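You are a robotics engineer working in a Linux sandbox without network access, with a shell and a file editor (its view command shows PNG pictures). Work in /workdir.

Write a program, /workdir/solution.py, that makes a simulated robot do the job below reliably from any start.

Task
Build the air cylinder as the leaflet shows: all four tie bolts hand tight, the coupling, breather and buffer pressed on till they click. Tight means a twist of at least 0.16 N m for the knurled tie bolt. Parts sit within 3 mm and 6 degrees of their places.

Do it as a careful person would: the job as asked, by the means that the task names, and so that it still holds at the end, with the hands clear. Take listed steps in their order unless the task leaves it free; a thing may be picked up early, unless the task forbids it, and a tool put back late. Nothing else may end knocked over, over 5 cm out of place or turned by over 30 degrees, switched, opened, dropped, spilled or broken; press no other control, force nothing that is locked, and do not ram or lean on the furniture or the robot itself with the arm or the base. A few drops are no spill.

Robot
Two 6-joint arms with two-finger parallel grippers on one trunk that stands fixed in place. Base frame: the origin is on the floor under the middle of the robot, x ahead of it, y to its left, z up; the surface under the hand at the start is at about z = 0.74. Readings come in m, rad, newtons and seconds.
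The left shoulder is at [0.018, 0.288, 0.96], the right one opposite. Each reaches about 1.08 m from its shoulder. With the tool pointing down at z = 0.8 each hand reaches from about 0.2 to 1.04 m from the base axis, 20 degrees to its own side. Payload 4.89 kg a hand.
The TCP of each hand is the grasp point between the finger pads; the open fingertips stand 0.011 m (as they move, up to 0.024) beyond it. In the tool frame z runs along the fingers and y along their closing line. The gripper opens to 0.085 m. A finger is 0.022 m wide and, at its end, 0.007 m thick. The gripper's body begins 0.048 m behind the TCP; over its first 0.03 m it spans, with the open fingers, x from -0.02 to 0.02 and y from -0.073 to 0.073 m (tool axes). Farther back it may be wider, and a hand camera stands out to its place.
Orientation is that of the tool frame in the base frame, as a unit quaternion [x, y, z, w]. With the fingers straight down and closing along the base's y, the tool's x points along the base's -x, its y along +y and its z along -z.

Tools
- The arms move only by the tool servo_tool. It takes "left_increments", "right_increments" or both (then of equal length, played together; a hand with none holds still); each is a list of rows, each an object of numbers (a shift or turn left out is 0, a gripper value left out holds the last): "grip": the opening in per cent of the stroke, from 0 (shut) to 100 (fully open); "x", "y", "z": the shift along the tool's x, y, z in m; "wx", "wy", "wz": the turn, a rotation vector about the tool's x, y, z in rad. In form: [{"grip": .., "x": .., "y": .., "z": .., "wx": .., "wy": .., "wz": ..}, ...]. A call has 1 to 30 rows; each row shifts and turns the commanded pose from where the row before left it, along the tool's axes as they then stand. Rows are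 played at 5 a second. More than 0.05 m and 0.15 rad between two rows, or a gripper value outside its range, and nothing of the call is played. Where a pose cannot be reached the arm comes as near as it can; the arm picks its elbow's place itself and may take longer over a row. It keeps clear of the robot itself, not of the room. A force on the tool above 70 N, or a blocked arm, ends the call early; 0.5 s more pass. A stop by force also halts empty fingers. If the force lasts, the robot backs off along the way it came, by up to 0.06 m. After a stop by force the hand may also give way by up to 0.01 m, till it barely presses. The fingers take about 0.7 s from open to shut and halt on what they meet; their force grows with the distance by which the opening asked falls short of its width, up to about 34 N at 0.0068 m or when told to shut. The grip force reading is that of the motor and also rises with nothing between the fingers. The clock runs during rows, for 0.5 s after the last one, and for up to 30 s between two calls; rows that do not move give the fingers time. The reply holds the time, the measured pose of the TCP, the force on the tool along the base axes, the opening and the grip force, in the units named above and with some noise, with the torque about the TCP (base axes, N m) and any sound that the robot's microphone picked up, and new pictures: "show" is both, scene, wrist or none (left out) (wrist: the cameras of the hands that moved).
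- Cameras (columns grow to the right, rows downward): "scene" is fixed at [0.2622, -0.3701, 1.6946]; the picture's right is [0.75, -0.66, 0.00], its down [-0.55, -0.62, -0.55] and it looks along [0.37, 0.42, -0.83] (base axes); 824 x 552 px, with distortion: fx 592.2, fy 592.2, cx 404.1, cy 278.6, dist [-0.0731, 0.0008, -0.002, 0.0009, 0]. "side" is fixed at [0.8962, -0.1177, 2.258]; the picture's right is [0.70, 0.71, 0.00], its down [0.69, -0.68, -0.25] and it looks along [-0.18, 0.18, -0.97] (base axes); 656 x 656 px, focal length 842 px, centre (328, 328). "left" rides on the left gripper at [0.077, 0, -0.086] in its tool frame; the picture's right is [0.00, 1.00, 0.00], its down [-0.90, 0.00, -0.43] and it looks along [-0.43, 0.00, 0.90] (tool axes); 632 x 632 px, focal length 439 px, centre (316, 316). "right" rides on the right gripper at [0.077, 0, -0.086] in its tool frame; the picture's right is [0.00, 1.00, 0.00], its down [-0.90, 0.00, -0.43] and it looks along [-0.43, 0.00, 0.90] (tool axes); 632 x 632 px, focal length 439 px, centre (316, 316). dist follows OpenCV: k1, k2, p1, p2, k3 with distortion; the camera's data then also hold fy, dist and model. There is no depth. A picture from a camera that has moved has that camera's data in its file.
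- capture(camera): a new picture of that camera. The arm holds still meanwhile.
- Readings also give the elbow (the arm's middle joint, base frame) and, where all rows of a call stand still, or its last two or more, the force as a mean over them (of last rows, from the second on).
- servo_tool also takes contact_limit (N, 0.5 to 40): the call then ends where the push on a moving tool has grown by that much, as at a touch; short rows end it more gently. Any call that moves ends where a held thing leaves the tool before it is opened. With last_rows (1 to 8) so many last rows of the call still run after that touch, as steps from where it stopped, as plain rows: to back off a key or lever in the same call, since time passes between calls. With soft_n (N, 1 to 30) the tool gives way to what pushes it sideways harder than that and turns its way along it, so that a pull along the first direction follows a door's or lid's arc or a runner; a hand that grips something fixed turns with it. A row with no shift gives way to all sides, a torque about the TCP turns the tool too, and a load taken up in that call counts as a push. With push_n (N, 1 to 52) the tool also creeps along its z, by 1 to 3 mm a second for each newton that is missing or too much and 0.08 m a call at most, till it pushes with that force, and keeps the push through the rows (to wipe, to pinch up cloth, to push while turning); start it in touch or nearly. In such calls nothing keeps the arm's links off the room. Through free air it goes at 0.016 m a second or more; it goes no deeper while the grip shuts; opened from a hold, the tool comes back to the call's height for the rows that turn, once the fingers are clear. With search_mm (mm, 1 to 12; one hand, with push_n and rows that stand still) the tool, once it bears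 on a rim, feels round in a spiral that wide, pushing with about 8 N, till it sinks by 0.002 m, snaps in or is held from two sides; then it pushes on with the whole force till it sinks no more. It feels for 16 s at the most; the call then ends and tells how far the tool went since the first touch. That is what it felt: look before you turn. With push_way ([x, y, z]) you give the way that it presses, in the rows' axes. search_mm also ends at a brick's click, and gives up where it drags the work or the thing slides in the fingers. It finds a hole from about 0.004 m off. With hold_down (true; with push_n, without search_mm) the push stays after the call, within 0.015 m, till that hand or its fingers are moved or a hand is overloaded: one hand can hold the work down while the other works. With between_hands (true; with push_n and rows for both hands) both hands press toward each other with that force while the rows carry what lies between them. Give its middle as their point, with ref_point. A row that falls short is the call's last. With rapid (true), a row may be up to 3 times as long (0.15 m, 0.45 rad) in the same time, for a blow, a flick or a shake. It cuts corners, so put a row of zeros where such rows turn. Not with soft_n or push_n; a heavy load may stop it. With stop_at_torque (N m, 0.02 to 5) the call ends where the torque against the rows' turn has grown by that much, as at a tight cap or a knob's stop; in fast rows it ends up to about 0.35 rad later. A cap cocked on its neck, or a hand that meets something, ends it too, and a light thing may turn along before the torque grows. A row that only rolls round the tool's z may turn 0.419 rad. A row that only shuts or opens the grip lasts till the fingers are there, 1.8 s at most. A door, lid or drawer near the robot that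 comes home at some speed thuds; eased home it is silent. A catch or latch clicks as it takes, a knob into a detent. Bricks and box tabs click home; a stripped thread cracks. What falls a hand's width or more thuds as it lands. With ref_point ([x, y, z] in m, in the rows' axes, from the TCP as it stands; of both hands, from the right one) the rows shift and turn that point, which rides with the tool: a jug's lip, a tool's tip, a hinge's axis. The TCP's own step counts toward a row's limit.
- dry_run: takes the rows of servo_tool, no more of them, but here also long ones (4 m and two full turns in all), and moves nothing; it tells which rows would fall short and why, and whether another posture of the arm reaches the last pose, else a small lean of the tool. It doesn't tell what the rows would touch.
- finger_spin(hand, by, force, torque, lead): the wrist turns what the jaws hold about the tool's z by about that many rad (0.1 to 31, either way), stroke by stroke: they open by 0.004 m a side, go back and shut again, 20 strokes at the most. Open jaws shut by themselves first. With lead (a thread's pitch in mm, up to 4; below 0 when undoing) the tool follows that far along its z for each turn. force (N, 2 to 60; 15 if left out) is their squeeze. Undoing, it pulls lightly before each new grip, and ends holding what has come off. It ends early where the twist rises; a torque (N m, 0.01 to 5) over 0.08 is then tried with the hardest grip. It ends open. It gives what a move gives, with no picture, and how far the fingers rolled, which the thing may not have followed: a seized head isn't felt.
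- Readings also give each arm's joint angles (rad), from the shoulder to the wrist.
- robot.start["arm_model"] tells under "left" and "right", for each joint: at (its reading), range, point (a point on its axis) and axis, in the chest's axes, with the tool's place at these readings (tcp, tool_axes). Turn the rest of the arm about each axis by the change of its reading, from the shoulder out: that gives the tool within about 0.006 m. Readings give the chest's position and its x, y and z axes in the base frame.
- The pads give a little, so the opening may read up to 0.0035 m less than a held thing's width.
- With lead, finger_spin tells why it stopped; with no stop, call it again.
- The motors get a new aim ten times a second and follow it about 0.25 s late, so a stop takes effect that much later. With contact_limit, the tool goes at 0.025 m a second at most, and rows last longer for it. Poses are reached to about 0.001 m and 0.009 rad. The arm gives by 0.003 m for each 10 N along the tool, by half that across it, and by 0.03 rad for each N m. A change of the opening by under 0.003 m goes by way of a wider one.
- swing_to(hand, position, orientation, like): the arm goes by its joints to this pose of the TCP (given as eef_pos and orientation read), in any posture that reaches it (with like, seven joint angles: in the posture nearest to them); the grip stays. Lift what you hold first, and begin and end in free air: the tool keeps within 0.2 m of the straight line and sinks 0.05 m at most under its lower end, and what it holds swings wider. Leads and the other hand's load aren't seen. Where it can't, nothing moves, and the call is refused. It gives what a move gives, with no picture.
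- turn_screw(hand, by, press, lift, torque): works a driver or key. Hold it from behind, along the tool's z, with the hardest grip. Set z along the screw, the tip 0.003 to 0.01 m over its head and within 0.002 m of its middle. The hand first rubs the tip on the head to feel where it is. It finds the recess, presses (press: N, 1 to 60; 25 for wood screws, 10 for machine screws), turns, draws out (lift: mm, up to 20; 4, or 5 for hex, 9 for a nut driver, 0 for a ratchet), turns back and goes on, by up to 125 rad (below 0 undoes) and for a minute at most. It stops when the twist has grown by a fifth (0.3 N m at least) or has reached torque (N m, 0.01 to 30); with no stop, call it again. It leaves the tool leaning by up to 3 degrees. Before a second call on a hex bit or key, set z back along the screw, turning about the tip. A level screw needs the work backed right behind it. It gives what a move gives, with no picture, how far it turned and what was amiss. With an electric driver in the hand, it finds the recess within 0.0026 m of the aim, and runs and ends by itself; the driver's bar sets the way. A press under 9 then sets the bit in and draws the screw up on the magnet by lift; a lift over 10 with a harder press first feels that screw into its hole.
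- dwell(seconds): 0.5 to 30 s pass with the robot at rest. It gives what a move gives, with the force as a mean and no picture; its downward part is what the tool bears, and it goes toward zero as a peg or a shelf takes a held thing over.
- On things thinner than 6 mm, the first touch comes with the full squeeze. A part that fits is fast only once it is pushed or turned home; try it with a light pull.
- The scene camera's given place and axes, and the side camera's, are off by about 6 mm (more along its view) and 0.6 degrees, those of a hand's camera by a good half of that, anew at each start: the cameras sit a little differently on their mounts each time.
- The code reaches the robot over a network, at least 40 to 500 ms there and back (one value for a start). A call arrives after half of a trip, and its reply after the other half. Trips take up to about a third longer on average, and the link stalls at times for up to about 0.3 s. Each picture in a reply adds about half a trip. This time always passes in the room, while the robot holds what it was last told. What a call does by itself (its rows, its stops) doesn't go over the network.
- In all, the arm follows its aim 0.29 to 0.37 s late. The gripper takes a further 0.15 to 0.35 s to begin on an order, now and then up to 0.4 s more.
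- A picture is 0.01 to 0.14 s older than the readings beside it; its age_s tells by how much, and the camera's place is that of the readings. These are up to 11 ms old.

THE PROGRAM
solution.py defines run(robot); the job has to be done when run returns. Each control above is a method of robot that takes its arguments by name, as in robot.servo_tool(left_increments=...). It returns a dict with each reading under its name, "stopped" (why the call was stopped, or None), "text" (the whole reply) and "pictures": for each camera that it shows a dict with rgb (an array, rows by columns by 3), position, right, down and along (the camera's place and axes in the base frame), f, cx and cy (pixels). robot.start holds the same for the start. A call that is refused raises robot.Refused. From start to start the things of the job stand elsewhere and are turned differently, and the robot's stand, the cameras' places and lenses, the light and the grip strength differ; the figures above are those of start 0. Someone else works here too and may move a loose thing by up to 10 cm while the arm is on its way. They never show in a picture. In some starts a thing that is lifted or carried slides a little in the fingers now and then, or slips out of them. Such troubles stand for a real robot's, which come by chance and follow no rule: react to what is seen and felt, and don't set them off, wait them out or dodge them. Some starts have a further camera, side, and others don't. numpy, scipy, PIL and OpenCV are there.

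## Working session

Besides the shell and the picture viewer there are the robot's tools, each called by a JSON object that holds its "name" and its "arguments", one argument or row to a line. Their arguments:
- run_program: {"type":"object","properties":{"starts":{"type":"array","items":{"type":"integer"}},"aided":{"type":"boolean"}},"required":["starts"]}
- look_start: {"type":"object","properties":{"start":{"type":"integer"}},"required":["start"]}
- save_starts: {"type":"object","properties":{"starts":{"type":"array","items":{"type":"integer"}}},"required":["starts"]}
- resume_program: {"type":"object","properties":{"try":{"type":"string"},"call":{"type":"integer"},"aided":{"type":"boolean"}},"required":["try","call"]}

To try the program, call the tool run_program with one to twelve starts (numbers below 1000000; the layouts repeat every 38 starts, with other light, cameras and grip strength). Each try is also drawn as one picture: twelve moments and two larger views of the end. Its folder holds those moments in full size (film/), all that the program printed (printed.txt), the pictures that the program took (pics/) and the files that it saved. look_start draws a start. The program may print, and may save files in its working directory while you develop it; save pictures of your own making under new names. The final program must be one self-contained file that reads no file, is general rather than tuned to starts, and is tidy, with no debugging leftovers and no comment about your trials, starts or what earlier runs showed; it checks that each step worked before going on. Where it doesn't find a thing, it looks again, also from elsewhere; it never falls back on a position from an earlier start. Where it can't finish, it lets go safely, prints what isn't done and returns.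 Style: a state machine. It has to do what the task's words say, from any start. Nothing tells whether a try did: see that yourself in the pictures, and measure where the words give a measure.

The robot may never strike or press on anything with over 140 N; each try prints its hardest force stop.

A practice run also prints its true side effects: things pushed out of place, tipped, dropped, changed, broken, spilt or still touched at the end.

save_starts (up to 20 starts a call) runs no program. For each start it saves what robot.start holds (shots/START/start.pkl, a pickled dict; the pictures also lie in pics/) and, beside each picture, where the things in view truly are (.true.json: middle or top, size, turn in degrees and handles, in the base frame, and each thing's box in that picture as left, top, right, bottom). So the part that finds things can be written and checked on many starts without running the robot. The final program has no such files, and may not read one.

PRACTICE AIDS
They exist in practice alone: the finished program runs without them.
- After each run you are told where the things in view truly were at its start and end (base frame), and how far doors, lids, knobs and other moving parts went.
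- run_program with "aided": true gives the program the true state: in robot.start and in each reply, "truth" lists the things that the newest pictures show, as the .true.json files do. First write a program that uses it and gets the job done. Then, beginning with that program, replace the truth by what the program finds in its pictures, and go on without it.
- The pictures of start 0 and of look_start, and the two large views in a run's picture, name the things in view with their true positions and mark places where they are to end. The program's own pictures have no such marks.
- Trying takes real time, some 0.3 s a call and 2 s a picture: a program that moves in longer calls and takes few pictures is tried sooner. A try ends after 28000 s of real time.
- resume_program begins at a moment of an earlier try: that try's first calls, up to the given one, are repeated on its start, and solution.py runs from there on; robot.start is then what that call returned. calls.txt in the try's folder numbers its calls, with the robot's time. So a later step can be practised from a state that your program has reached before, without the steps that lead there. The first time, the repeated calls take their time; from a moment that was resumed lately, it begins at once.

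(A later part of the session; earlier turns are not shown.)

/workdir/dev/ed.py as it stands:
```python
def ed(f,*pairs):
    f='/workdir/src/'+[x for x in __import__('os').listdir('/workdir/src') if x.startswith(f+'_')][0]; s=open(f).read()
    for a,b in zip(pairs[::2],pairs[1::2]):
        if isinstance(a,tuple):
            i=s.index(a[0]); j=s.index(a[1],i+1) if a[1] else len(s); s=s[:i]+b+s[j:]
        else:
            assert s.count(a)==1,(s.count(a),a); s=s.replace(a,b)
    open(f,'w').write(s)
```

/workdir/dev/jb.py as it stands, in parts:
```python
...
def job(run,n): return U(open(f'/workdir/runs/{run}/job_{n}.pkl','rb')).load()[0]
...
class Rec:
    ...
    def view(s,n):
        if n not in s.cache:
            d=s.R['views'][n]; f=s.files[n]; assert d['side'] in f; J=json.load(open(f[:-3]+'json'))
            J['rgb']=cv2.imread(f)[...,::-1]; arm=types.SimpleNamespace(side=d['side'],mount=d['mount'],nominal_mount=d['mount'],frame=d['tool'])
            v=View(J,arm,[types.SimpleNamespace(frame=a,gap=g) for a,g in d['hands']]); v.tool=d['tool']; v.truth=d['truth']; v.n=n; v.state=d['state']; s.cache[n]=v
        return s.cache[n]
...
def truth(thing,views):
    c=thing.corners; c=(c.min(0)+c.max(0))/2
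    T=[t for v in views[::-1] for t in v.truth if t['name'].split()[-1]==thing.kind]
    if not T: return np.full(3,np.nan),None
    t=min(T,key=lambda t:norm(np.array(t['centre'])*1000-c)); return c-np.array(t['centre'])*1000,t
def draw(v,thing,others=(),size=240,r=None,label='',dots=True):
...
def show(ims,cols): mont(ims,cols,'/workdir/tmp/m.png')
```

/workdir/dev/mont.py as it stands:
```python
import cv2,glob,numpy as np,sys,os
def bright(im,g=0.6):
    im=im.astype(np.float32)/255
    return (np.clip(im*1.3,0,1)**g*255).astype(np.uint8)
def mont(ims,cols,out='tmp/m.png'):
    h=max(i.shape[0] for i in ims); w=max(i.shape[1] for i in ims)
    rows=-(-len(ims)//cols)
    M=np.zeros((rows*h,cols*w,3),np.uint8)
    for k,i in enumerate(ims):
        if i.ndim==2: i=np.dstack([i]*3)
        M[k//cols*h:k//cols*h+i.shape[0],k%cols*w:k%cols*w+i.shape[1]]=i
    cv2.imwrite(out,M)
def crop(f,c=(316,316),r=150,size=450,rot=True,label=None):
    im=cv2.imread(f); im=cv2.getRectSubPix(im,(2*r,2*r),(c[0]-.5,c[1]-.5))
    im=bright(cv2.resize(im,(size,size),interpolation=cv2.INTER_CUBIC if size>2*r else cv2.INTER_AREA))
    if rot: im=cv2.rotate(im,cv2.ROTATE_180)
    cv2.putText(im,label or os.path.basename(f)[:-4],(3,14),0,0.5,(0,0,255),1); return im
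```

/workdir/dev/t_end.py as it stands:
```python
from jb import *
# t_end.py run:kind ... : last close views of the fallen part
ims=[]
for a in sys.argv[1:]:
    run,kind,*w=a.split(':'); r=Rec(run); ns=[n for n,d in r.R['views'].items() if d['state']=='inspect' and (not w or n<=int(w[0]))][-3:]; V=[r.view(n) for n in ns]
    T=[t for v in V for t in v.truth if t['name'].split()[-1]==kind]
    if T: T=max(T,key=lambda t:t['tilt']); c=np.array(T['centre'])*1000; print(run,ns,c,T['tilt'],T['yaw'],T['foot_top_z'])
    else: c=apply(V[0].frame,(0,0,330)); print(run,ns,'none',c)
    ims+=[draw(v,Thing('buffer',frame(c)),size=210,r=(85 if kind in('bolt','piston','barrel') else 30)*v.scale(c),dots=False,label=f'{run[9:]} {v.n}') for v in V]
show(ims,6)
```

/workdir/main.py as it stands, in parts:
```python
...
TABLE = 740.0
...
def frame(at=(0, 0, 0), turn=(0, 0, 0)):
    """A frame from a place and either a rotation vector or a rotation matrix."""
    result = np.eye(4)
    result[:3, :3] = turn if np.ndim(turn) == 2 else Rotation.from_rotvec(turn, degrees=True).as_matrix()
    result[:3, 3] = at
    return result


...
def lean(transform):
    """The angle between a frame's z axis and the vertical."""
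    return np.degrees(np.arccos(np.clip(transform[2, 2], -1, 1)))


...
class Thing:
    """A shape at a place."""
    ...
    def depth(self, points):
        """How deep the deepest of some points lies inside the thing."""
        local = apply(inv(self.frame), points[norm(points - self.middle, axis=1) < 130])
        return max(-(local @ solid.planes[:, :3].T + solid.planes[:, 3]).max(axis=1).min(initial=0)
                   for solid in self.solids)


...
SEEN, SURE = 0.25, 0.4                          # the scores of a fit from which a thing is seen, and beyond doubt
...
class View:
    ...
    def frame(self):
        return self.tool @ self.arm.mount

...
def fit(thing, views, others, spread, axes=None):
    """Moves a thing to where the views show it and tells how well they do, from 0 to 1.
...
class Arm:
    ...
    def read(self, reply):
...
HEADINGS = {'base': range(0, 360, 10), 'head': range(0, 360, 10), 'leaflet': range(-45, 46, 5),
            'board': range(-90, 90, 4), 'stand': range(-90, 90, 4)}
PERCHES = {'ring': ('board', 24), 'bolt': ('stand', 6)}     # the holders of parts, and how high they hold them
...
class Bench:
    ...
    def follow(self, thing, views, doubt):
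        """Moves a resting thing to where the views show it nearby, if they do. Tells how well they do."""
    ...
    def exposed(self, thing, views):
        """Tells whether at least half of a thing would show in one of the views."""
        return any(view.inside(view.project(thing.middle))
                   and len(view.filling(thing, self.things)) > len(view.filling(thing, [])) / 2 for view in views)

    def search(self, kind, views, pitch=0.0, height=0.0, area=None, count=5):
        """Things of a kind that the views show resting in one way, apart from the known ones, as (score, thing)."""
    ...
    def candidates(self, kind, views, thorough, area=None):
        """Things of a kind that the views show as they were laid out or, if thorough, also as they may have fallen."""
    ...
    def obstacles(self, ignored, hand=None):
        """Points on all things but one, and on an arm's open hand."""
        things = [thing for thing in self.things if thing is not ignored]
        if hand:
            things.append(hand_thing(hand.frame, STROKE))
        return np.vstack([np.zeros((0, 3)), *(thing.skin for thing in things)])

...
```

View /workdir/tmp/m.png

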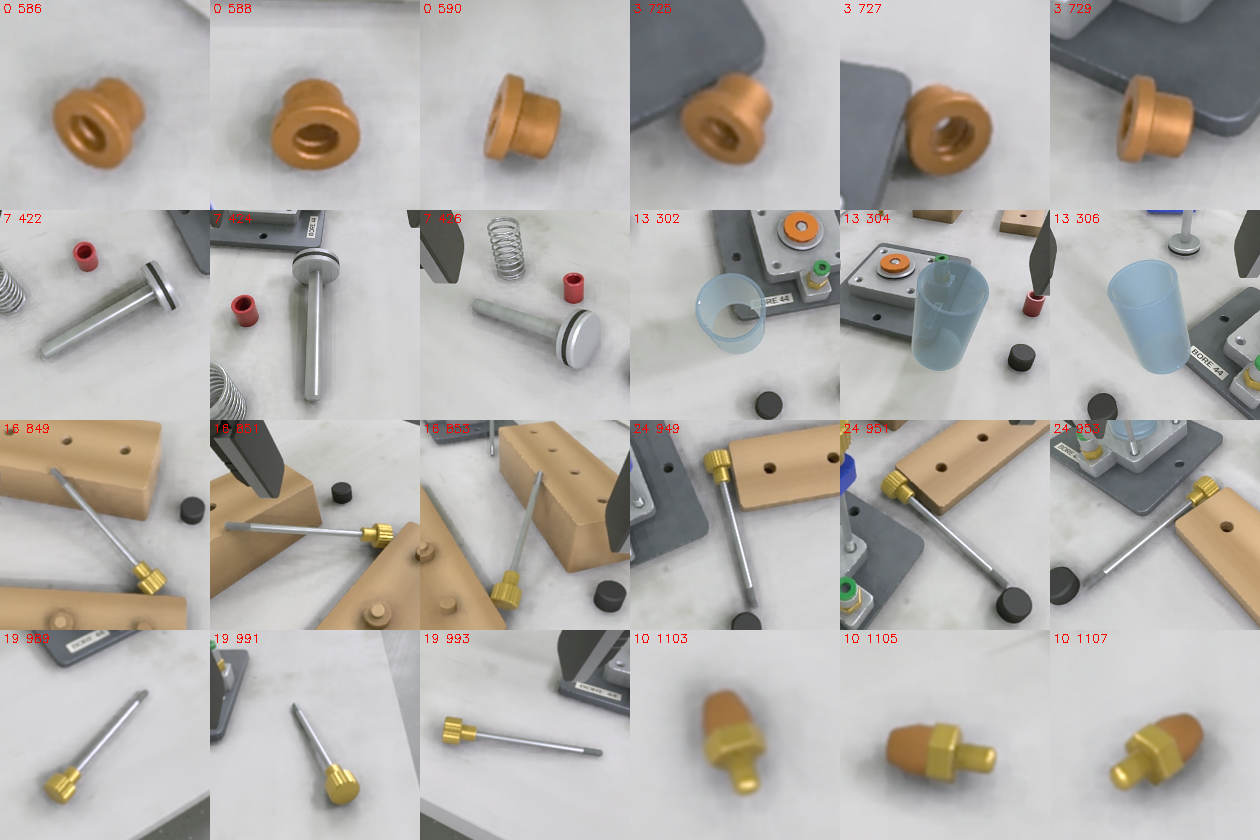

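```bash
cd /workdir/dev && cp -r ../src ../tmp/src_021 && cat > e_tmp.py <<'EOF'
from ed import ed
ed('c',
'''SEEN, SURE = 0.25, 0.4                          # the scores of a fit from which a thing is seen, and beyond doubt''',
'''HINT, SEEN, SURE = 0.08, 0.25, 0.4              # scores of a fit: worth a closer look, seen, and beyond doubt''')
ed('e',
'''    def follow(self, thing, views, doubt):''','''    def follow(self, thing, views, doubt, least=SEEN):''',
'''        if score < SEEN:
            thing.frame = before''','''        if score < least:
            thing.frame = before''',
'''self.follow(thing, views, doubt) for thing in things[:4]]''','''self.follow(thing, views, doubt, HINT) for thing in things[:4]]''',
'''if entry[0] > SEEN), key''','''if entry[0] > HINT), key''',
("        solid = [thing for thing in self.things if thing.kind != holder]","    def obstacles("),
'''        found = []
        for pitch, height, patch in ways:
            count = 2 if np.ptp(patch, axis=0).min() < 300 else 3 if kind in HEADINGS else 6
            found += self.search(kind, views, pitch, height, patch, count)
        found = [(score * self.plausibility(thing), thing) for score, thing in found if self.exposed(thing, views)]
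        return [entry for entry in found if entry[0] > (HINT if thorough else SEEN)]

    def plausibility(self, thing):
        """1 for a thing that has room where it is, and the less the deeper it would reach into others."""
        in_holder = PERCHES.get(thing.kind, (None, 0))[0] if lean(thing.frame) < 8 else None
        skin = thing.skin
        depths = [max(other.depth(skin), thing.depth(other.skin)) for other in self.things
                  if other.kind != in_holder and norm(other.middle - thing.middle) < 250]
        return float(np.interp(max([TABLE - thing.bottom, *depths]), (3, 8), (1, 0.3)))

    def untangle(self, seed, views):
        """Tries a thing in all attitudes about its most striking solid. Gives the best one as (score, thing)."""
        pivot = seed.solids[0].middle
        count = int(np.clip(norm(seed.corners - seed.middle, axis=1).max() ** 2 / 50, 50, 300))
        turns = [(137.5 * i, np.degrees(np.arccos(1 - (2 * i + 1) / count)), 37 * i) for i in range(count)]
        things = [Thing(seed.kind, frame(seed.middle, turn) @ frame(-pivot))
                  for turn in Rotation.from_euler('ZYZ', turns, degrees=True).as_matrix()]
        things = [thing for thing in things if thing.bottom > TABLE - 25] + [Thing(seed.kind, seed.frame)]
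        near = [other for other in self.things if norm(other.middle - seed.middle) < 250]
        for doubt, keep in ((4, 8), (2.5, 3), (1, 1)):
            spread = np.repeat((doubt, 20 * doubt / np.sqrt(count)), 3)
            found = [(fit(thing, views, near, spread, frame(thing.middle)) * self.plausibility(thing), thing)
                     for thing in things]
            found = sorted(found, key=lambda entry: -entry[0])[:keep]
            things = [thing for _, thing in found]
        return found[0]

''',
'''        holder, perch = PERCHES.get(kind, (None, 0))''','''        _, perch = PERCHES.get(kind, (None, 0))''')
EOF
python e_tmp.py; cat ../src/*.py > ../main.py
cat > t_un.py <<'EOF'
from jb import *
import time,re
def cases(runs):
    out=[]
    for d in runs:
        run=os.path.basename(d); r=Rec(run); log=open(d+'/log.txt').read(); jobs=sorted(int(f.split('_')[-1][:-4]) for f in glob.glob(d+'/job_*.pkl')); last=None
        st=[(m[1],m[2],int(m[3])) for m in re.finditer(r'^([A-Z_]+) (\w+) #(\d+)',log,re.M)]
        for (a,kind,n),(_,_,m) in zip(st,st[1:]):
            ns=[k for k in r.R['views'] if n<k<=m]
            if a!='INSPECT' or len(ns)<3: continue
            d0=r.R['views'][ns[1]]; d1=r.R['views'][ns[2]]
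            F=[x['tool']@x['mount'] for x in(d0,d1,r.R['views'][ns[0]])]; P=[np.eye(3)-np.outer(f[:3,2],f[:3,2]) for f in F]; spot=np.linalg.solve(sum(P),sum(p@f[:3,3] for p,f in zip(P,F)))
            T=[t for k in ns for t in r.R['views'][k]['truth'] if t['name'].split()[-1]==kind]
            if not T: continue
            t=min(T,key=lambda t:norm(np.array(t['centre'])*1000-spot))
            if t['centre']!=last: out.append((run,kind,max(j for j in jobs if j<=n),ns,spot,t))
            last=t['centre']
    return out
def one(c):
    run,kind,n,ns,spot,t=c; r=Rec(run); J=job(run,n); B=J.bench; V=[r.view(k) for k in ns]
    part=min((x for x in J.loose if x.kind==kind),key=lambda x:norm(x.middle-spot)); B.things.remove(part); t0=time.time()
    C=sorted(B.candidates(kind,V,True,spot[:2]+np.array([[-1],[1]])*(70 if kind=='piston' else 25)),key=lambda e:-e[0]) or [(0,part)]; t1=time.time()
    s,th=B.untangle(C[0][1],V)
    txt=f"{run[9:]:2} {n:4} {kind:8} tilt {t['tilt']:3} | {C[0][0]:.2f} L{lean(C[0][1].frame):3.0f} {t1-t0:.0f}s | {s:.2f} L{lean(th.frame):3.0f} {truth(th,V)[0]} {time.time()-t1:.0f}s"
    return txt,draw(V[1],th,B.things,size=130,label=f'{run[9:]} {n} {s:.2f}')
if __name__=='__main__':
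    from multiprocessing import Pool
    C=[c for c in cases(sorted(glob.glob(f'/workdir/runs/{sys.argv[1]}_*'))) if len(sys.argv)<3 or c[1] in sys.argv[2:] or f'{c[0][9:]}:{c[2]}' in sys.argv[2:]]; ims=[]
    for txt,im in Pool(2).imap(one,C): print(txt,flush=True); ims.append(im)
    show(ims,10)
EOF
timeout 570 python t_un.py 021 bush piston barrel breather spring tube coupling buffer head ring
```

```text
0   308 bush     tilt  73 | 0.39 L180 3s | 0.73 L 74 [-0.8  1.2  1.4] 8s
10  209 tube     tilt 180 | 0.63 L  0 2s | 0.66 L179 [ 0.5  0.6 -0.2] 6s
10  343 bush     tilt 180 | 0.67 L180 2s | 0.68 L180 [-0.3  0.4  0.2] 8s
10  367 bush     tilt  73 | 0.34 L 72 2s | 0.64 L 75 [-2.1  0.9  1.6] 8s
10  421 bush     tilt  73 | 0.62 L 73 2s | 0.63 L 73 [1.3 1.5 1.2] 8s
10  451 bush     tilt   0 | 0.71 L  0 2s | 0.73 L  1 [-0.1 -0.   0.2] 8s
10  835 breather tilt  92 | 0.50 L 92 2s | 0.53 L 94 [ 1.4 -0.8 -0.4] 9s
10  884 breather tilt  92 | 0.50 L 92 2s | 0.52 L 93 [ 0.9  0.5 -0.4] 9s
10  915 breather tilt  93 | 0.51 L 92 2s | 0.53 L 94 [ 0.4  1.8 -0.4] 8s
10  964 breather tilt  92 | 0.53 L 92 5s | 0.54 L 94 [-0.3 -0.  -0.2] 7s
10  990 breather tilt  93 | 0.51 L 92 2s | 0.53 L 95 [ 0.   1.8 -0.1] 9s
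10 1054 breather tilt  92 | 0.48 L 92 2s | 0.52 L 96 [ 1.1 -0.5 -0.3] 9s
10 1101 breather tilt  93 | 0.49 L 92 2s | 0.52 L 95 [ 1.5  1.6 -0.3] 9s
13  193 barrel   tilt  13 | 0.20 L  0 4s | 0.73 L 13 [-0.1 -0.5 -0.2] 8s
16  186 piston   tilt   0 | 0.52 L  0 11s | 0.55 L  0 [ 0.4 -0.1 -0.7] 45s
16  297 spring   tilt   0 | 0.78 L  0 3s | 0.89 L  0 [-0.4 -0.1 -1.1] 7s
19  196 tube     tilt   0 | 0.55 L  0 1s | 0.59 L178 [-0.2 -0.5 -0. ] 5s
19  342 bush     tilt 180 | 0.66 L180 5s | 0.66 L178 [-0.3  0.1  0.4] 9s
19  391 bush     tilt  73 | 0.39 L 72 2s | 0.68 L 73 [-2.1  0.9  1.6] 8s
19  419 bush     tilt  73 | 0.33 L 72 2s | 0.60 L 73 [-1.3 -1.2  1.4] 8s
19  489 bush     tilt   0 | 0.65 L  0 2s | 0.65 L  1 [-0.4  0.4  0.3] 8s
2    91 coupling tilt   0 | 0.51 L  0 6s | 0.52 L  1 [0.3 0.4 0.1] 8s
2   171 ring     tilt   0 | 0.47 L  0 1s | 0.81 L  1 [ 0.2 -0.  -1.3] 4s
2   216 ring     tilt   0 | 0.49 L  0 2s | 0.82 L  1 [-0.4  0.2 -1.1] 3s
2   261 ring     tilt   0 | 0.47 L  0 2s | 0.78 L  1 [-0.5 -0.  -1.2] 3s
2   393 tube     tilt  90 | 0.79 L 90 1s | 0.80 L 90 [ 0.4 -0.5 -0.7] 4s
2   420 tube     tilt 180 | 0.75 L  0 1s | 0.79 L180 [ 0.3 -0.7 -0.1] 4s
2   499 spring   tilt   0 | 0.82 L  0 2s | 0.87 L  1 [ 0.1 -0.2 -1. ] 8s
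2   611 bush     tilt   0 | 0.73 L  0 2s | 0.74 L  0 [ 0.4 -0.2  0.3] 8s
2   987 buffer   tilt   0 | 0.70 L  0 1s | 0.72 L178 [-0.6  0.1 -0.6] 3s
24  128 ring     tilt   0 | 0.49 L  0 1s | 0.75 L  2 [-0.2 -0.  -1.2] 3s
24  180 ring     tilt   0 | 0.64 L  0 2s | 0.72 L  1 [ 0.2  0.7 -0.2] 5s
24  379 head     tilt   0 | 0.70 L  0 2s | 0.75 L  0 [ 0.4  0.  -0.6] 7s
24  426 head     tilt   0 | 0.71 L  0 2s | 0.73 L  0 [-0.3  0.4 -0.3] 9s
3   156 barrel   tilt   0 | 0.15 L  0 3s | 0.16 L  1 [-0.3 -0.5  1.1] 10s
3   192 barrel   tilt   0 | 0.71 L  0 2s | 0.74 L  0 [-0.  -0.1  0.2] 9s
3   317 spring   tilt  90 | 0.48 L 90 2s | 0.54 L 91 [ 2.   1.3 -2.9] 9s
3   345 spring   tilt 180 | 0.76 L  0 3s | 0.91 L  0 [-0.4  0.2 -1.5] 8s
3   464 bush     tilt  73 | 0.39 L  0 5s | 0.73 L 74 [-1.   1.7  1.5] 8s
3   513 bush     tilt  73 | 0.37 L 72 5s | 0.69 L 74 [-1.1  1.2  1.2] 8s
7   103 coupling tilt   0 | 0.53 L  0 3s | 0.54 L  1 [ 0.2 -0.8  0.2] 9s
7   313 piston   tilt  99 | 0.53 L 98 11s | 0.53 L 98 [ 4.7 -1.6  7.4] 49s
9   244 spring   tilt   0 | 0.73 L  0 2s | 0.87 L  0 [ 0.3 -0.3 -1.3] 8s
9   289 spring   tilt   0 | 0.72 L  0 3s | 0.84 L179 [-0.1  0.4 -1.3] 8s
9   344 spring   tilt   0 | 0.73 L  0 2s | 0.88 L  0 [ 0.2  0.1 -1.4] 8s
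9   399 head     tilt   0 | 0.71 L  0 2s | 0.72 L  0 [-0.4  0.2 -0.2] 9s
9   738 breather tilt  92 | 0.57 L 92 2s | 0.58 L 93 [-0.4 -1.  -0.2] 9s
9   768 breather tilt   0 | 0.45 L  0 2s | 0.48 L  1 [ 0.1 -0.4  1. ] 4s
```

```bash
cd /workdir/dev && timeout 570 python t_un.py 021 bolt 3:156
```

```text
10  565 bolt     tilt   0 | 0.60 L  0 4s | 0.61 L  0 [ 0.5  0.2 -0.2] 66s
10  652 bolt     tilt   3 | 0.49 L  0 5s | 0.62 L  3 [ 1.4  2.1 -0. ] 66s
10  749 bolt     tilt  86 | 0.50 L 87 2s | 0.51 L 87 [-0.7  5.5  4.1] 49s
16  442 bolt     tilt  86 | 0.46 L 86 3s | 0.46 L 86 [3.  3.  4.1] 47s
16  470 bolt     tilt  86 | 0.47 L 86 2s | 0.47 L 86 [-4.2  1.7  4.3] 45s
16  560 bolt     tilt   0 | 0.62 L  0 4s | 0.65 L  0 [-0.2  0.2 -0.4] 64s
16  683 bolt     tilt 110 | 0.13 L 84 4s | 0.11 L 83 [104.8  57.9  22.2] 48s
16  765 bolt     tilt  73 | 0.20 L 87 11s | 0.18 L 94 [13.6 13.  -6.4] 31s
16  806 bolt     tilt 110 | 0.23 L 85 3s | 0.21 L 81 [-47.7  19.2  -9.7] 50s
19  567 bolt     tilt   1 | 0.61 L  0 5s | 0.68 L  1 [ 0.6  1.4 -0. ] 66s
19  641 bolt     tilt   1 | 0.18 L 84 5s | 0.19 L 83 [ 44.2  88.4 -12.5] 42s
19  747 bolt     tilt  86 | 0.50 L 86 3s | 0.50 L 86 [1.4 0.5 3.9] 44s
19  792 bolt     tilt  86 | 0.38 L 84 2s | 0.50 L 86 [4.  1.3 3.7] 42s
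19  912 bolt     tilt  86 | 0.48 L 86 2s | 0.48 L 86 [4.5 1.7 3.6] 42s
19  959 bolt     tilt  86 | 0.52 L 86 2s | 0.51 L 86 [3.2 2.  3.9] 43s
19  986 bolt     tilt  86 | 0.46 L 85 2s | 0.46 L 85 [-3.3  1.9  2.9] 45s
2   689 bolt     tilt  86 | 0.52 L 86 2s | 0.52 L 86 [3.1 2.4 4.3] 43s
2   716 bolt     tilt  86 | 0.49 L 85 2s | 0.49 L 86 [-3.6  1.5  4.3] 45s
2   795 bolt     tilt   2 | 0.56 L  0 4s | 0.69 L  2 [ 2.2  1.4 -0.3] 66s
24  583 bolt     tilt   2 | 0.56 L  0 4s | 0.66 L  2 [ 1.7  0.4 -0.3] 66s
```

View /workdir/tmp/m.png

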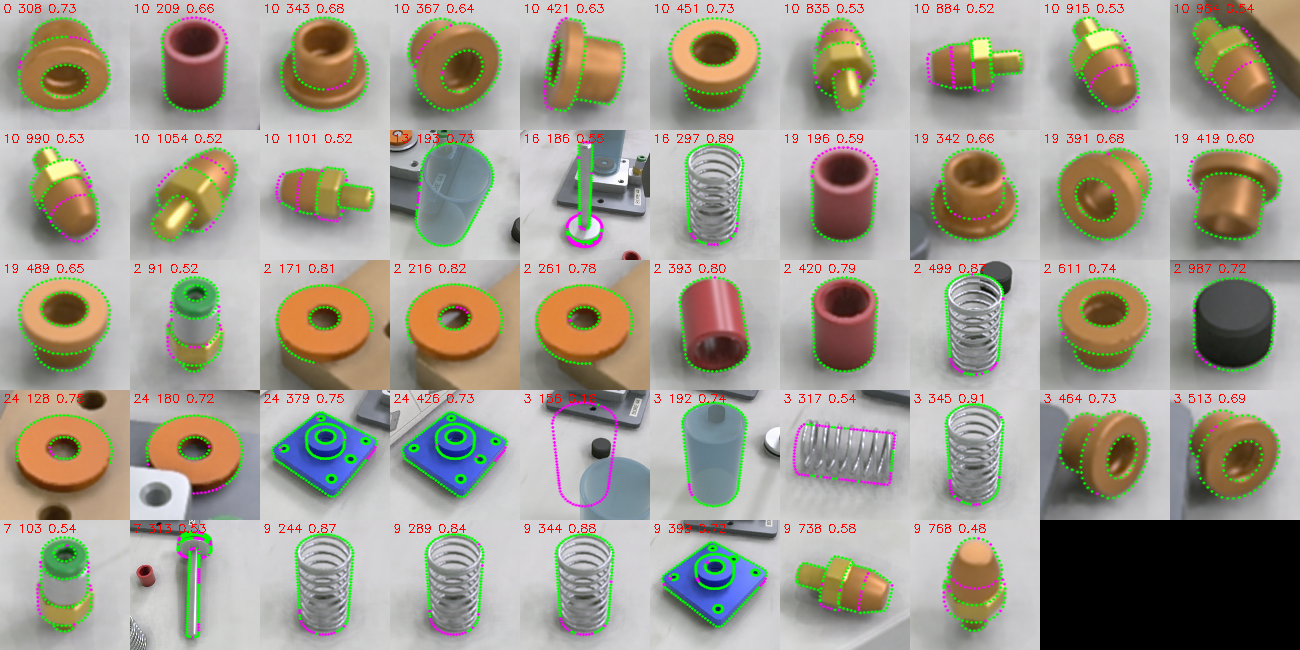

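```bash
cd /workdir && for s in 2 9 10 19 24; do echo "== $s"; W=130 ./lg 021_start$s | grep -v '^GRASP' | grep -B5 "\(ring\|bolt\|breather\|spring\|tube\|head\) is not \(between\|under\)" | grep 'plan\|{}\|under\|fit.* 0\.[012]' ; done
```

```text
== 2
 plan right 10 -140 20 
 #187 r {} [804.9 -312.4 786.1 -140 9.6 -0.1] F [-0.1 0.4 5.6] T0.02 gap 0.0
 plan right 10 -160 20 
 #232 r {} [813.4 -319.1 785.4 -160 10.2 -0.4] F [0.1 0 2.9] T-0.01 gap 0.1 r3 the held thing left the tool; the commanded pose is
== 9
 plan right 15 40 20 
 fit75 spring 0.02 at [784.9 229.5 740.1] d [0.4 -0.4 0 ] lean 0.4 ERR [-34.3 -38.6 -0.1] tilt 0
!! TROUBLE Trouble('the spring is not under the hand')
== 10
 plan right 40 -64 20 RELAY [703 0 740.] 0
 fit288 breather 0.48 at [729.6 45.4 749.4] d [0.5 -0.8 0.2] lean 92.6 ERR [2.2 -1.6 0.9] tilt 92
 fit289 breather 0.47 at [729.7 45.5 749.5] d [0.1 0.1 0.1] lean 92.9 ERR [2.2 -1.5 0.8] tilt 92
 #854 r {} [746.5 11.9 765.2 -63.3 -52.4 -0.3] F [-0.1 0 -0 ] T-0.01 gap 0.1
 plan right 40 110 20 RELAY [703 0 740.] 0
 fit307 breather 0.51 at [708.6 -13 749.3] d [-0.6 -0.1 0.1] lean 92.2 ERR [-0.3 1.8 0.8] tilt 93
 fit308 breather 0.50 at [708.5 -13.1 749.5] d [-0.1 -0.1 0.2] lean 93.4 ERR [-0.4 1.7 0.7] tilt 93
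 #934 r {} [695.7 22.9 764 109.2 -53.2 -0 ] F [0.2 -0 0.3] T-0.01 gap 0.0 r3 the held thing left the tool; the commanded pose is n
 plan right 45 -62 20 RELAY [701 0 740.] 0
 fit339 breather 0.50 at [739.1 -15.2 749.4] d [1 -0.5 0.2] lean 92.2 ERR [2 -1 0.9] tilt 92
 fit340 breather 0.44 at [739.1 -15.4 749.6] d [0.1 -0.2 0.2] lean 92.8 ERR [2 -1.2 0.9] tilt 92
 #1071 r {} [756.4 -47.9 765.4 -61.4 -47.8 0.2] F [-0.1 -0.3 0.2] T0.03 gap 0.1
== 19
 plan right 0 30 30 
 fit52 tube 0.63 at [796.1 26.6 740 ] d [0.2 -0.2 0 ] lean 0.0 ERR [0.1 -0.4 0 ] tilt 0
 fit53 tube 0.00 at [795.8 26.9 740 ] d [-0.3 0.3 0 ] lean 0.0 ERR [68.8 -1.1 0 ] tilt 0
!! TROUBLE Trouble('the tube is not under the hand')
 plan left 42 -74 -70 RELAY [927.8 -2.2 742.8] 86
 #763 l {} [970.5 -40.2 773.5 -73 42.2 15.1] F [-0.4 0.7 2.2] T0.01 gap 0.1
 plan left 42 -80 -70 RELAY [927.8 -2.2 742.8] 86
 fit287 bolt 0.17 at [956 -174.1 739.6] d [0.8 0.8 -1.9] lean 82.8 ERR [1.4 8.7 4.7] tilt 86
 #811 l {} [972.4 -38.2 775.7 -78.8 42 15 ] F [-0.1 -0.1 -0.2] T-0.02 gap 0.0
 plan left 42 -79 -70 RELAY [927.8 -2.2 742.8] 86
 #883 l {} [977.1 -44.8 773.1 -79.9 41.9 15.2] F [-0.2 0.1 0.5] T-0.01 gap 0.0
 plan left 42 -83 -70 RELAY [927.8 -2.2 742.8] 86
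 #930 l {} [982.4 -49.5 772.3 -83.8 41.9 15.6] F [0.1 0 0 ] T-0.03 gap 0.0
== 24
 plan left 0 -30 -17 
 fit135 head 0.66 at [874 343 740.] d [-0 -0 0.] lean 0.0 ERR [0 0 0.] tilt 0 yaw 0.2
 fit136 head 0.00 at [874 343.3 740 ] d [-0.1 0.2 0 ] lean 0.0 ERR [-73 -58.7 0 ] tilt 0 yaw -3.0
!! TROUBLE Trouble('the head is not under the hand')
```

```bash
cd /workdir && W=130 ./lg 021_start2 | awk '/INSPECT ring #171/{f=1} f' | grep -v '^[A-Z]\|cand breather' | head -27; cd dev; timeout 500 python t_un.py 021 16:683 16:765 16:806 19:641 24:709 24:791 24:675; python t_end.py 021_start16:bolt:690 021_start16:bolt:772 021_start19:bolt:648 021_start2:ring:178
```

```text
 cand ring 0.47 [803 -314 758.] L0 ERR [-0.7 -0.7 1.5] tilt 0;
 plan right 10 -140 20 
 fit62 ring 0.66 at [804.2 -313.2 755.3] d [0 -0.2 0 ] lean 0.9 ERR [0.2 -0.2 -1.2] tilt 0
 #183 r cl5 [804.4 -313 782.4 -140 9.8 -0.2] F [0.7 0.3 -0.7] T-0.05 gap 48.2
 fit63 ring 0.38 at [803.8 -313.2 755.3] d [-0.4 0 0 ] lean 0.9 ERR [-0.2 -0.2 -1.2] tilt 0
 #187 r {} [804.9 -312.4 786.1 -140 9.6 -0.1] F [-0.1 0.4 5.6] T0.02 gap 0.0
!! TROUBLE Trouble('the ring is not between the fingers')
 cand ring 0.73 [811 -320 758.] L0 ERR [-0.9 -0.7 1.5] tilt 0; 0.37 [811 -320 764.] L0 ERR [-1.1 -0.5 7.5] tilt 0;
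 cand ring 0.49 [811 -318 758.] L0 ERR [-1.2 0.8 1.5] tilt 0;
 plan right 10 -160 20 
 fit87 ring 0.70 at [811.7 -319.4 755.4] d [0.1 -0.6 0 ] lean 1.4 ERR [-0.3 -0.3 -1.1] tilt 0
 #228 r cl5 [812.4 -319.2 782 -160 10.3 0.2] F [-0.3 0.4 0.3] T0.01 gap 48.4
 fit88 ring 0.64 at [811.5 -319.4 755.4] d [-0.2 0 0 ] lean 1.4 ERR [-0.5 -0.3 -1.1] tilt 0
 #232 r {} [813.4 -319.1 785.4 -160 10.2 -0.4] F [0.1 0 2.9] T-0.01 gap 0.1 r3 the held thing left the tool; the commanded pose is
!! TROUBLE Trouble('the ring is not between the fingers')
 cand ring 0.63 [807 -310 758.] L0 ERR [-1.3 -0.2 1.5] tilt 0; 0.32 [806 -309 764.] L0 ERR [-2.1 0.8 7.5] tilt 0;
 cand ring 0.47 [807 -311 758.] L0 ERR [-1.4 -0.8 1.5] tilt 0;
 plan right 0 40 20 
 fit110 ring 0.74 at [807.6 -309.6 755.3] d [0.2 0.4 0 ] lean 0.6 ERR [-0.3 0.4 -1.2] tilt 0
 #272 r cl5 [807.3 -309.3 780.2 39.7 -0.1 0 ] F [-0.2 0.2 -0.1] T0.02 gap 48.2
 fit111 ring 0.73 at [807.8 -309.5 755.3] d [0.2 0.1 0 ] lean 0.6 ERR [-0.2 0.5 -1.2] tilt 0
 #279 r {} [808.4 -310.3 780.4 39.7 -0.1 0 ] F [-0 0.1 0.4] T-0.01 gap 32.1
 fit113 ring 0.73 at [855.4 -100.5 794.6] d [-0.3 0.1 0.5] lean 2.0 ERR [0.5 0.5 0.1] tilt 1
 fit114 ring 0.73 at [855.5 -100.5 794.5] d [-0.3 0.1 0.5] lean 1.7 ERR [0.5 0.6 -0 ] tilt 1
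 #289 r cl5 [854.6 -100.5 796.7 20.2 1.1 -0.5] F [-0.4 0.4 -0.3] T0.03 gap 32.1
 fit116 ring 0.77 at [854.6 -100.3 771.6] d [-0.2 -0.4 -0.4] lean 0.9 ERR [-0.4 0.7 -0.9] tilt 0
 plan right 0 40 20 
16  683 bolt     tilt 110 | 0.13 L 84 4s | 0.11 L 83 [104.8  57.9  22.2] 46s
16  765 bolt     tilt  73 | 0.20 L 87 10s | 0.18 L 94 [13.6 13.  -6.4] 31s
16  806 bolt     tilt 110 | 0.23 L 85 3s | 0.21 L 81 [-47.7  19.2  -9.7] 50s
19  641 bolt     tilt   1 | 0.18 L 84 5s | 0.19 L 83 [ 44.2  88.4 -12.5] 43s
24  709 bolt     tilt  86 | 0.22 L 87 5s | 0.47 L 87 [ 0.9 -2.1  3.9] 21s
021_start16 [686, 688, 690] [ 745. -294.  772.] 110 -53.0 [0.735, 0.809]
021_start16 [767, 769, 771] [ 745. -294.  772.] 110 -53.0 [0.735, 0.809]
021_start19 [644, 646, 648] [ 976. -115.  747.] 86 -172.0 [0.729, 0.766]
021_start2 [173, 175, 177] [ 804. -313.  759.] 0 -87.0 [0.756, 0.761]
```

View /workdir/tmp/m.png

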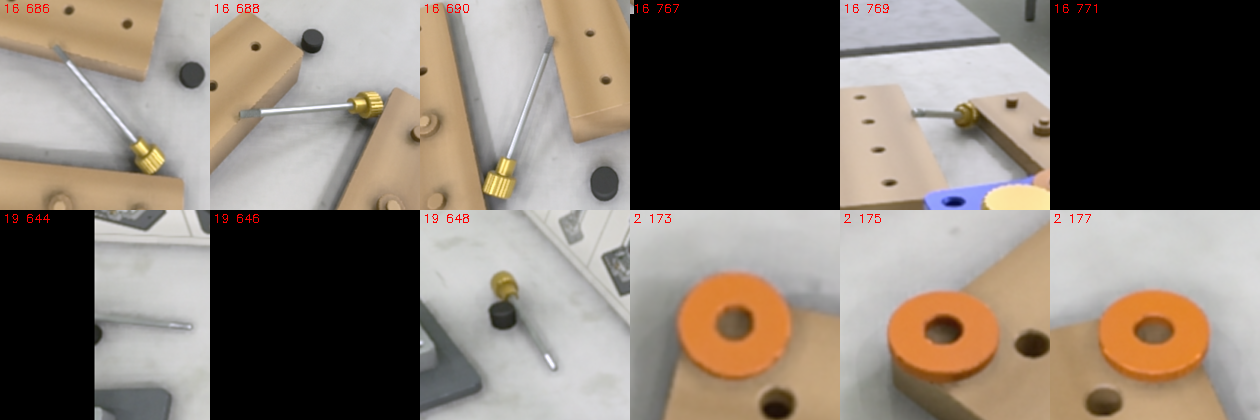

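```bash
cd /workdir/dev && cat > e_tmp.py <<'EOF'
from ed import ed
ed('c',"for number, solid in enumerate(thing.solids) if solid.paint != 'any'])",
"for number, solid in enumerate(thing.solids) if solid.paint not in ('any', 'polished')])")
EOF
python e_tmp.py; cat ../src/*.py > ../main.py
sed -i "s/(70 if kind=='piston' else 25)/110/" t_un.py
timeout 400 python t_un.py 021 16:683 16:765 16:806 19:986 24:709 3:156 19:567 16:442; cd ..; timeout 170 python dev/t_stock.py 0 | grep -o 'bolt[^ ]*' | xargs
```

```text
16  442 bolt     tilt  86 | 0.44 L 86 7s | 0.45 L 86 [2.9 2.9 4.1] 45s
16  683 bolt     tilt 110 | 0.08 L 86 7s | 0.42 L110 [-3.4 -2.7 -4.1] 39s
16  765 bolt     tilt  73 | 0.11 L 86 15s | 0.14 L 96 [15.5 15.7 -7.9] 28s
16  806 bolt     tilt 110 | 0.00 L 82 6s | 0.15 L 96 [-49.8  15.6   3.3] 50s
19  567 bolt     tilt   1 | 0.62 L  0 10s | 0.68 L  1 [ 0.6  1.4 -0. ] 65s
19  986 bolt     tilt  86 | 0.14 L 87 4s | 0.47 L 85 [-3.3  1.9  2.9] 47s
24  709 bolt     tilt  86 | 0.20 L 86 17s | 0.47 L 87 [ 0.8 -2.2  3.8] 25s
3   156 barrel   tilt   0 | 0.32 L  0 5s | 0.34 L  0 [-0.1  0.   0.2] 8s
bolt:65,61,60,57 bolt:58,58,57,56 bolt:65,63,60,51 bolt:68,65,65,61 bolt:60,60,60,56 bolt:69,68,65,64 bolt:66,60,60,58 bolt:53,50,47,45 bolt:56,54,52,50 bolt:67,62,62,58 bolt:54,52,50,50 bolt:62,62,59,57
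```

```bash
cd /workdir && W=135 ./lg 021_start16 | awk '/INSPECT bolt #560/{f=1} f' | grep -v '^GRASP\|^APPR\|cand breather\|fit.* \(base\|head\)' | awk '/INSPECT/{n++} n>=1' | sed -n '1,46p' | cut -c1-125
```

```text
INSPECT bolt #560 t=1367
 cand bolt 0.62 [815 -251 746.] L0 ERR [-0.2 0.2 0 ] tilt 0;
 plan right 0 50 20 
 fit193 bolt 0.48 at [814.4 -251.1 746 ] d [-0.4 -0.3 0 ] lean 0.0 ERR [-0.6 -0.1 0 ] tilt 0
 #571 r cl5 [814.3 -251.1 885.4 49.7 -0.1 0 ] F [-0.5 0.7 -0.4] T0.01 gap 37.6
 fit194 bolt 0.59 at [814.4 -251 746 ] d [-0.1 0.1 0 ] lean 0.0 ERR [-0.6 0 0 ] tilt 0
 #575 r {} [814.2 -251.2 885.4 49.7 -0.1 0 ] F [0 0 0.1] T0.01 gap 21.9
CARRY bolt #576 t=1424
INSERT bolt #577 t=1430
 fit197 bolt 0.61 at [776.4 20.8 879.4] d [0.3 0.1 -0 ] lean 0.1 ERR [-0.9 -0.1 0.4] tilt 0
 fit198 bolt 0.61 at [776.4 20.8 879.4] d [0.3 0.1 -0 ] lean 0.1 ERR [-0.9 -0.1 0.4] tilt 0
 #585 r cl5 [775.1 19.4 910 20 -0.4 -0.2] F [0.2 -0.3 -0.4] T0.01 gap 21.9
 fit200 bolt 0.45 at [775.8 19.1 769.4] d [0.7 0.1 -1.3] lean 0.4 ERR [-0.7 0.7 0.4] tilt 0
 fit201 bolt 0.45 at [775.8 19.1 769.5] d [0.8 0.2 -1.2] lean 0.4 ERR [-0.8 0.7 0.6] tilt 0
 #592 r cl5 [774.6 19.2 905.7 20 -0.2 0.2] F [-1.2 1.5 -0.8] T-0.02 gap 21.9 r1 CONTACT
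RELEASE bolt #592 t=1457
VERIFY bolt #594 t=1460
 fit203 bolt 0.44 at [775.4 19.7 765.2] d [0.1 -0.1 0.2] lean 0.3 ERR [-0.2 -0.3 0.2] tilt 0
INSPECT bolt #597 t=1464
 plan right 10 10 -10 
 fit208 bolt 0.54 at [812.1 -298.8 746 ] d [-0.1 0.3 0 ] lean 0.0 ERR [0.1 1.2 0 ] tilt 1
 #605 r cl5 [811.5 -298.5 886.8 10.3 10.1 0 ] F [-0.8 0.7 -0.6] T-0.01 gap 37.9
 fit209 bolt 0.49 at [812.1 -298.8 746 ] d [-0 0 0.] lean 0.0 ERR [0.1 1.2 0 ] tilt 1
 #612 r {} [811.6 -298.4 887.1 9.6 9.7 0.3] F [-0.3 0.1 0.2] T0.02 gap 21.6
CARRY bolt #613 t=1496
INSERT bolt #614 t=1503
 fit212 bolt 0.57 at [834.6 18.2 880.9] d [-2 -2.4 0 ] lean 1.5 ERR [0.9 1.4 -0 ] tilt 2
 fit213 bolt 0.57 at [834.6 18.2 880.9] d [-2 -2.4 0 ] lean 1.5 ERR [0.9 1.5 0 ] tilt 2
 #622 r cl5 [834.6 19.3 928.6 -10.2 10.6 1 ] F [0.3 -0.4 1.8] T0.01 gap 21.6 r25 CONTACT
 fit216 bolt 0.58 at [836 19.8 869.2] d [0 0.2 -0.1] lean 0.4 ERR [-0.4 0.1 0.2] tilt 0
 fit217 bolt 0.58 at [836 19.8 869.2] d [0 0.2 -0.1] lean 0.4 ERR [-0.4 0.1 0.3] tilt 0
 #629 r cl5 [834.8 18.2 928.5 -9.9 10.3 1.1] F [-0.1 -0.2 0.5] T-0.00 gap 21.6 r25 CONTACT
 fit220 bolt 0.56 at [835.2 19 868.6] d [-0.3 0.5 0 ] lean 0.5 ERR [0.1 -0.4 -0.4] tilt 1
 fit221 bolt 0.56 at [835.2 19 868.6] d [-0.3 0.5 0 ] lean 0.5 ERR [0.1 -0.4 -0.4] tilt 1
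 #634 r cl5 [834.8 18 928.6 -10.4 10.8 1.2] F [-0.2 2.4 0.4] T-0.00 gap 21.6 r25 CONTACT
 fit224 bolt 0.58 at [834.5 20.3 869.3] d [-1.9 0.9 0.1] lean 0.9 ERR [0.9 -0 0.3] tilt 1
 fit225 bolt 0.58 at [834.5 20.3 869.3] d [-1.9 0.9 0.1] lean 0.9 ERR [0.9 -0 0.3] tilt 1
 #642 r cl5 [832.6 20.3 928.7 -9.8 11.7 0.7] F [-0.4 0.3 0.9] T0.02 gap 21.6 r25 CONTACT
!! TROUBLE Trouble('the bolt does not go in')
RECOVER bolt #643 t=1580
CARRY bolt #645 t=1585
INSERT bolt #646 t=1588
 fit228 bolt 0.57 at [835.8 19.4 880.4] d [1.3 0 -0.2] lean 0.5 ERR [-0.4 0.5 -0.6] tilt 0
 fit229 bolt 0.57 at [835.8 19.4 880.4] d [1.3 0 -0.2] lean 0.5 ERR [-0.4 0.5 -0.6] tilt 0
 #651 r cl5 [832.8 20.6 929 -10.3 11.4 0.6] F [0.3 -1.1 1.1] T0.04 gap 21.6 r25 CONTACT
 fit232 bolt 0.56 at [835.6 19.7 867.3] d [1.1 -0 -0.1] lean 0.3 ERR [0.3 0.2 -0.7] tilt 0
```

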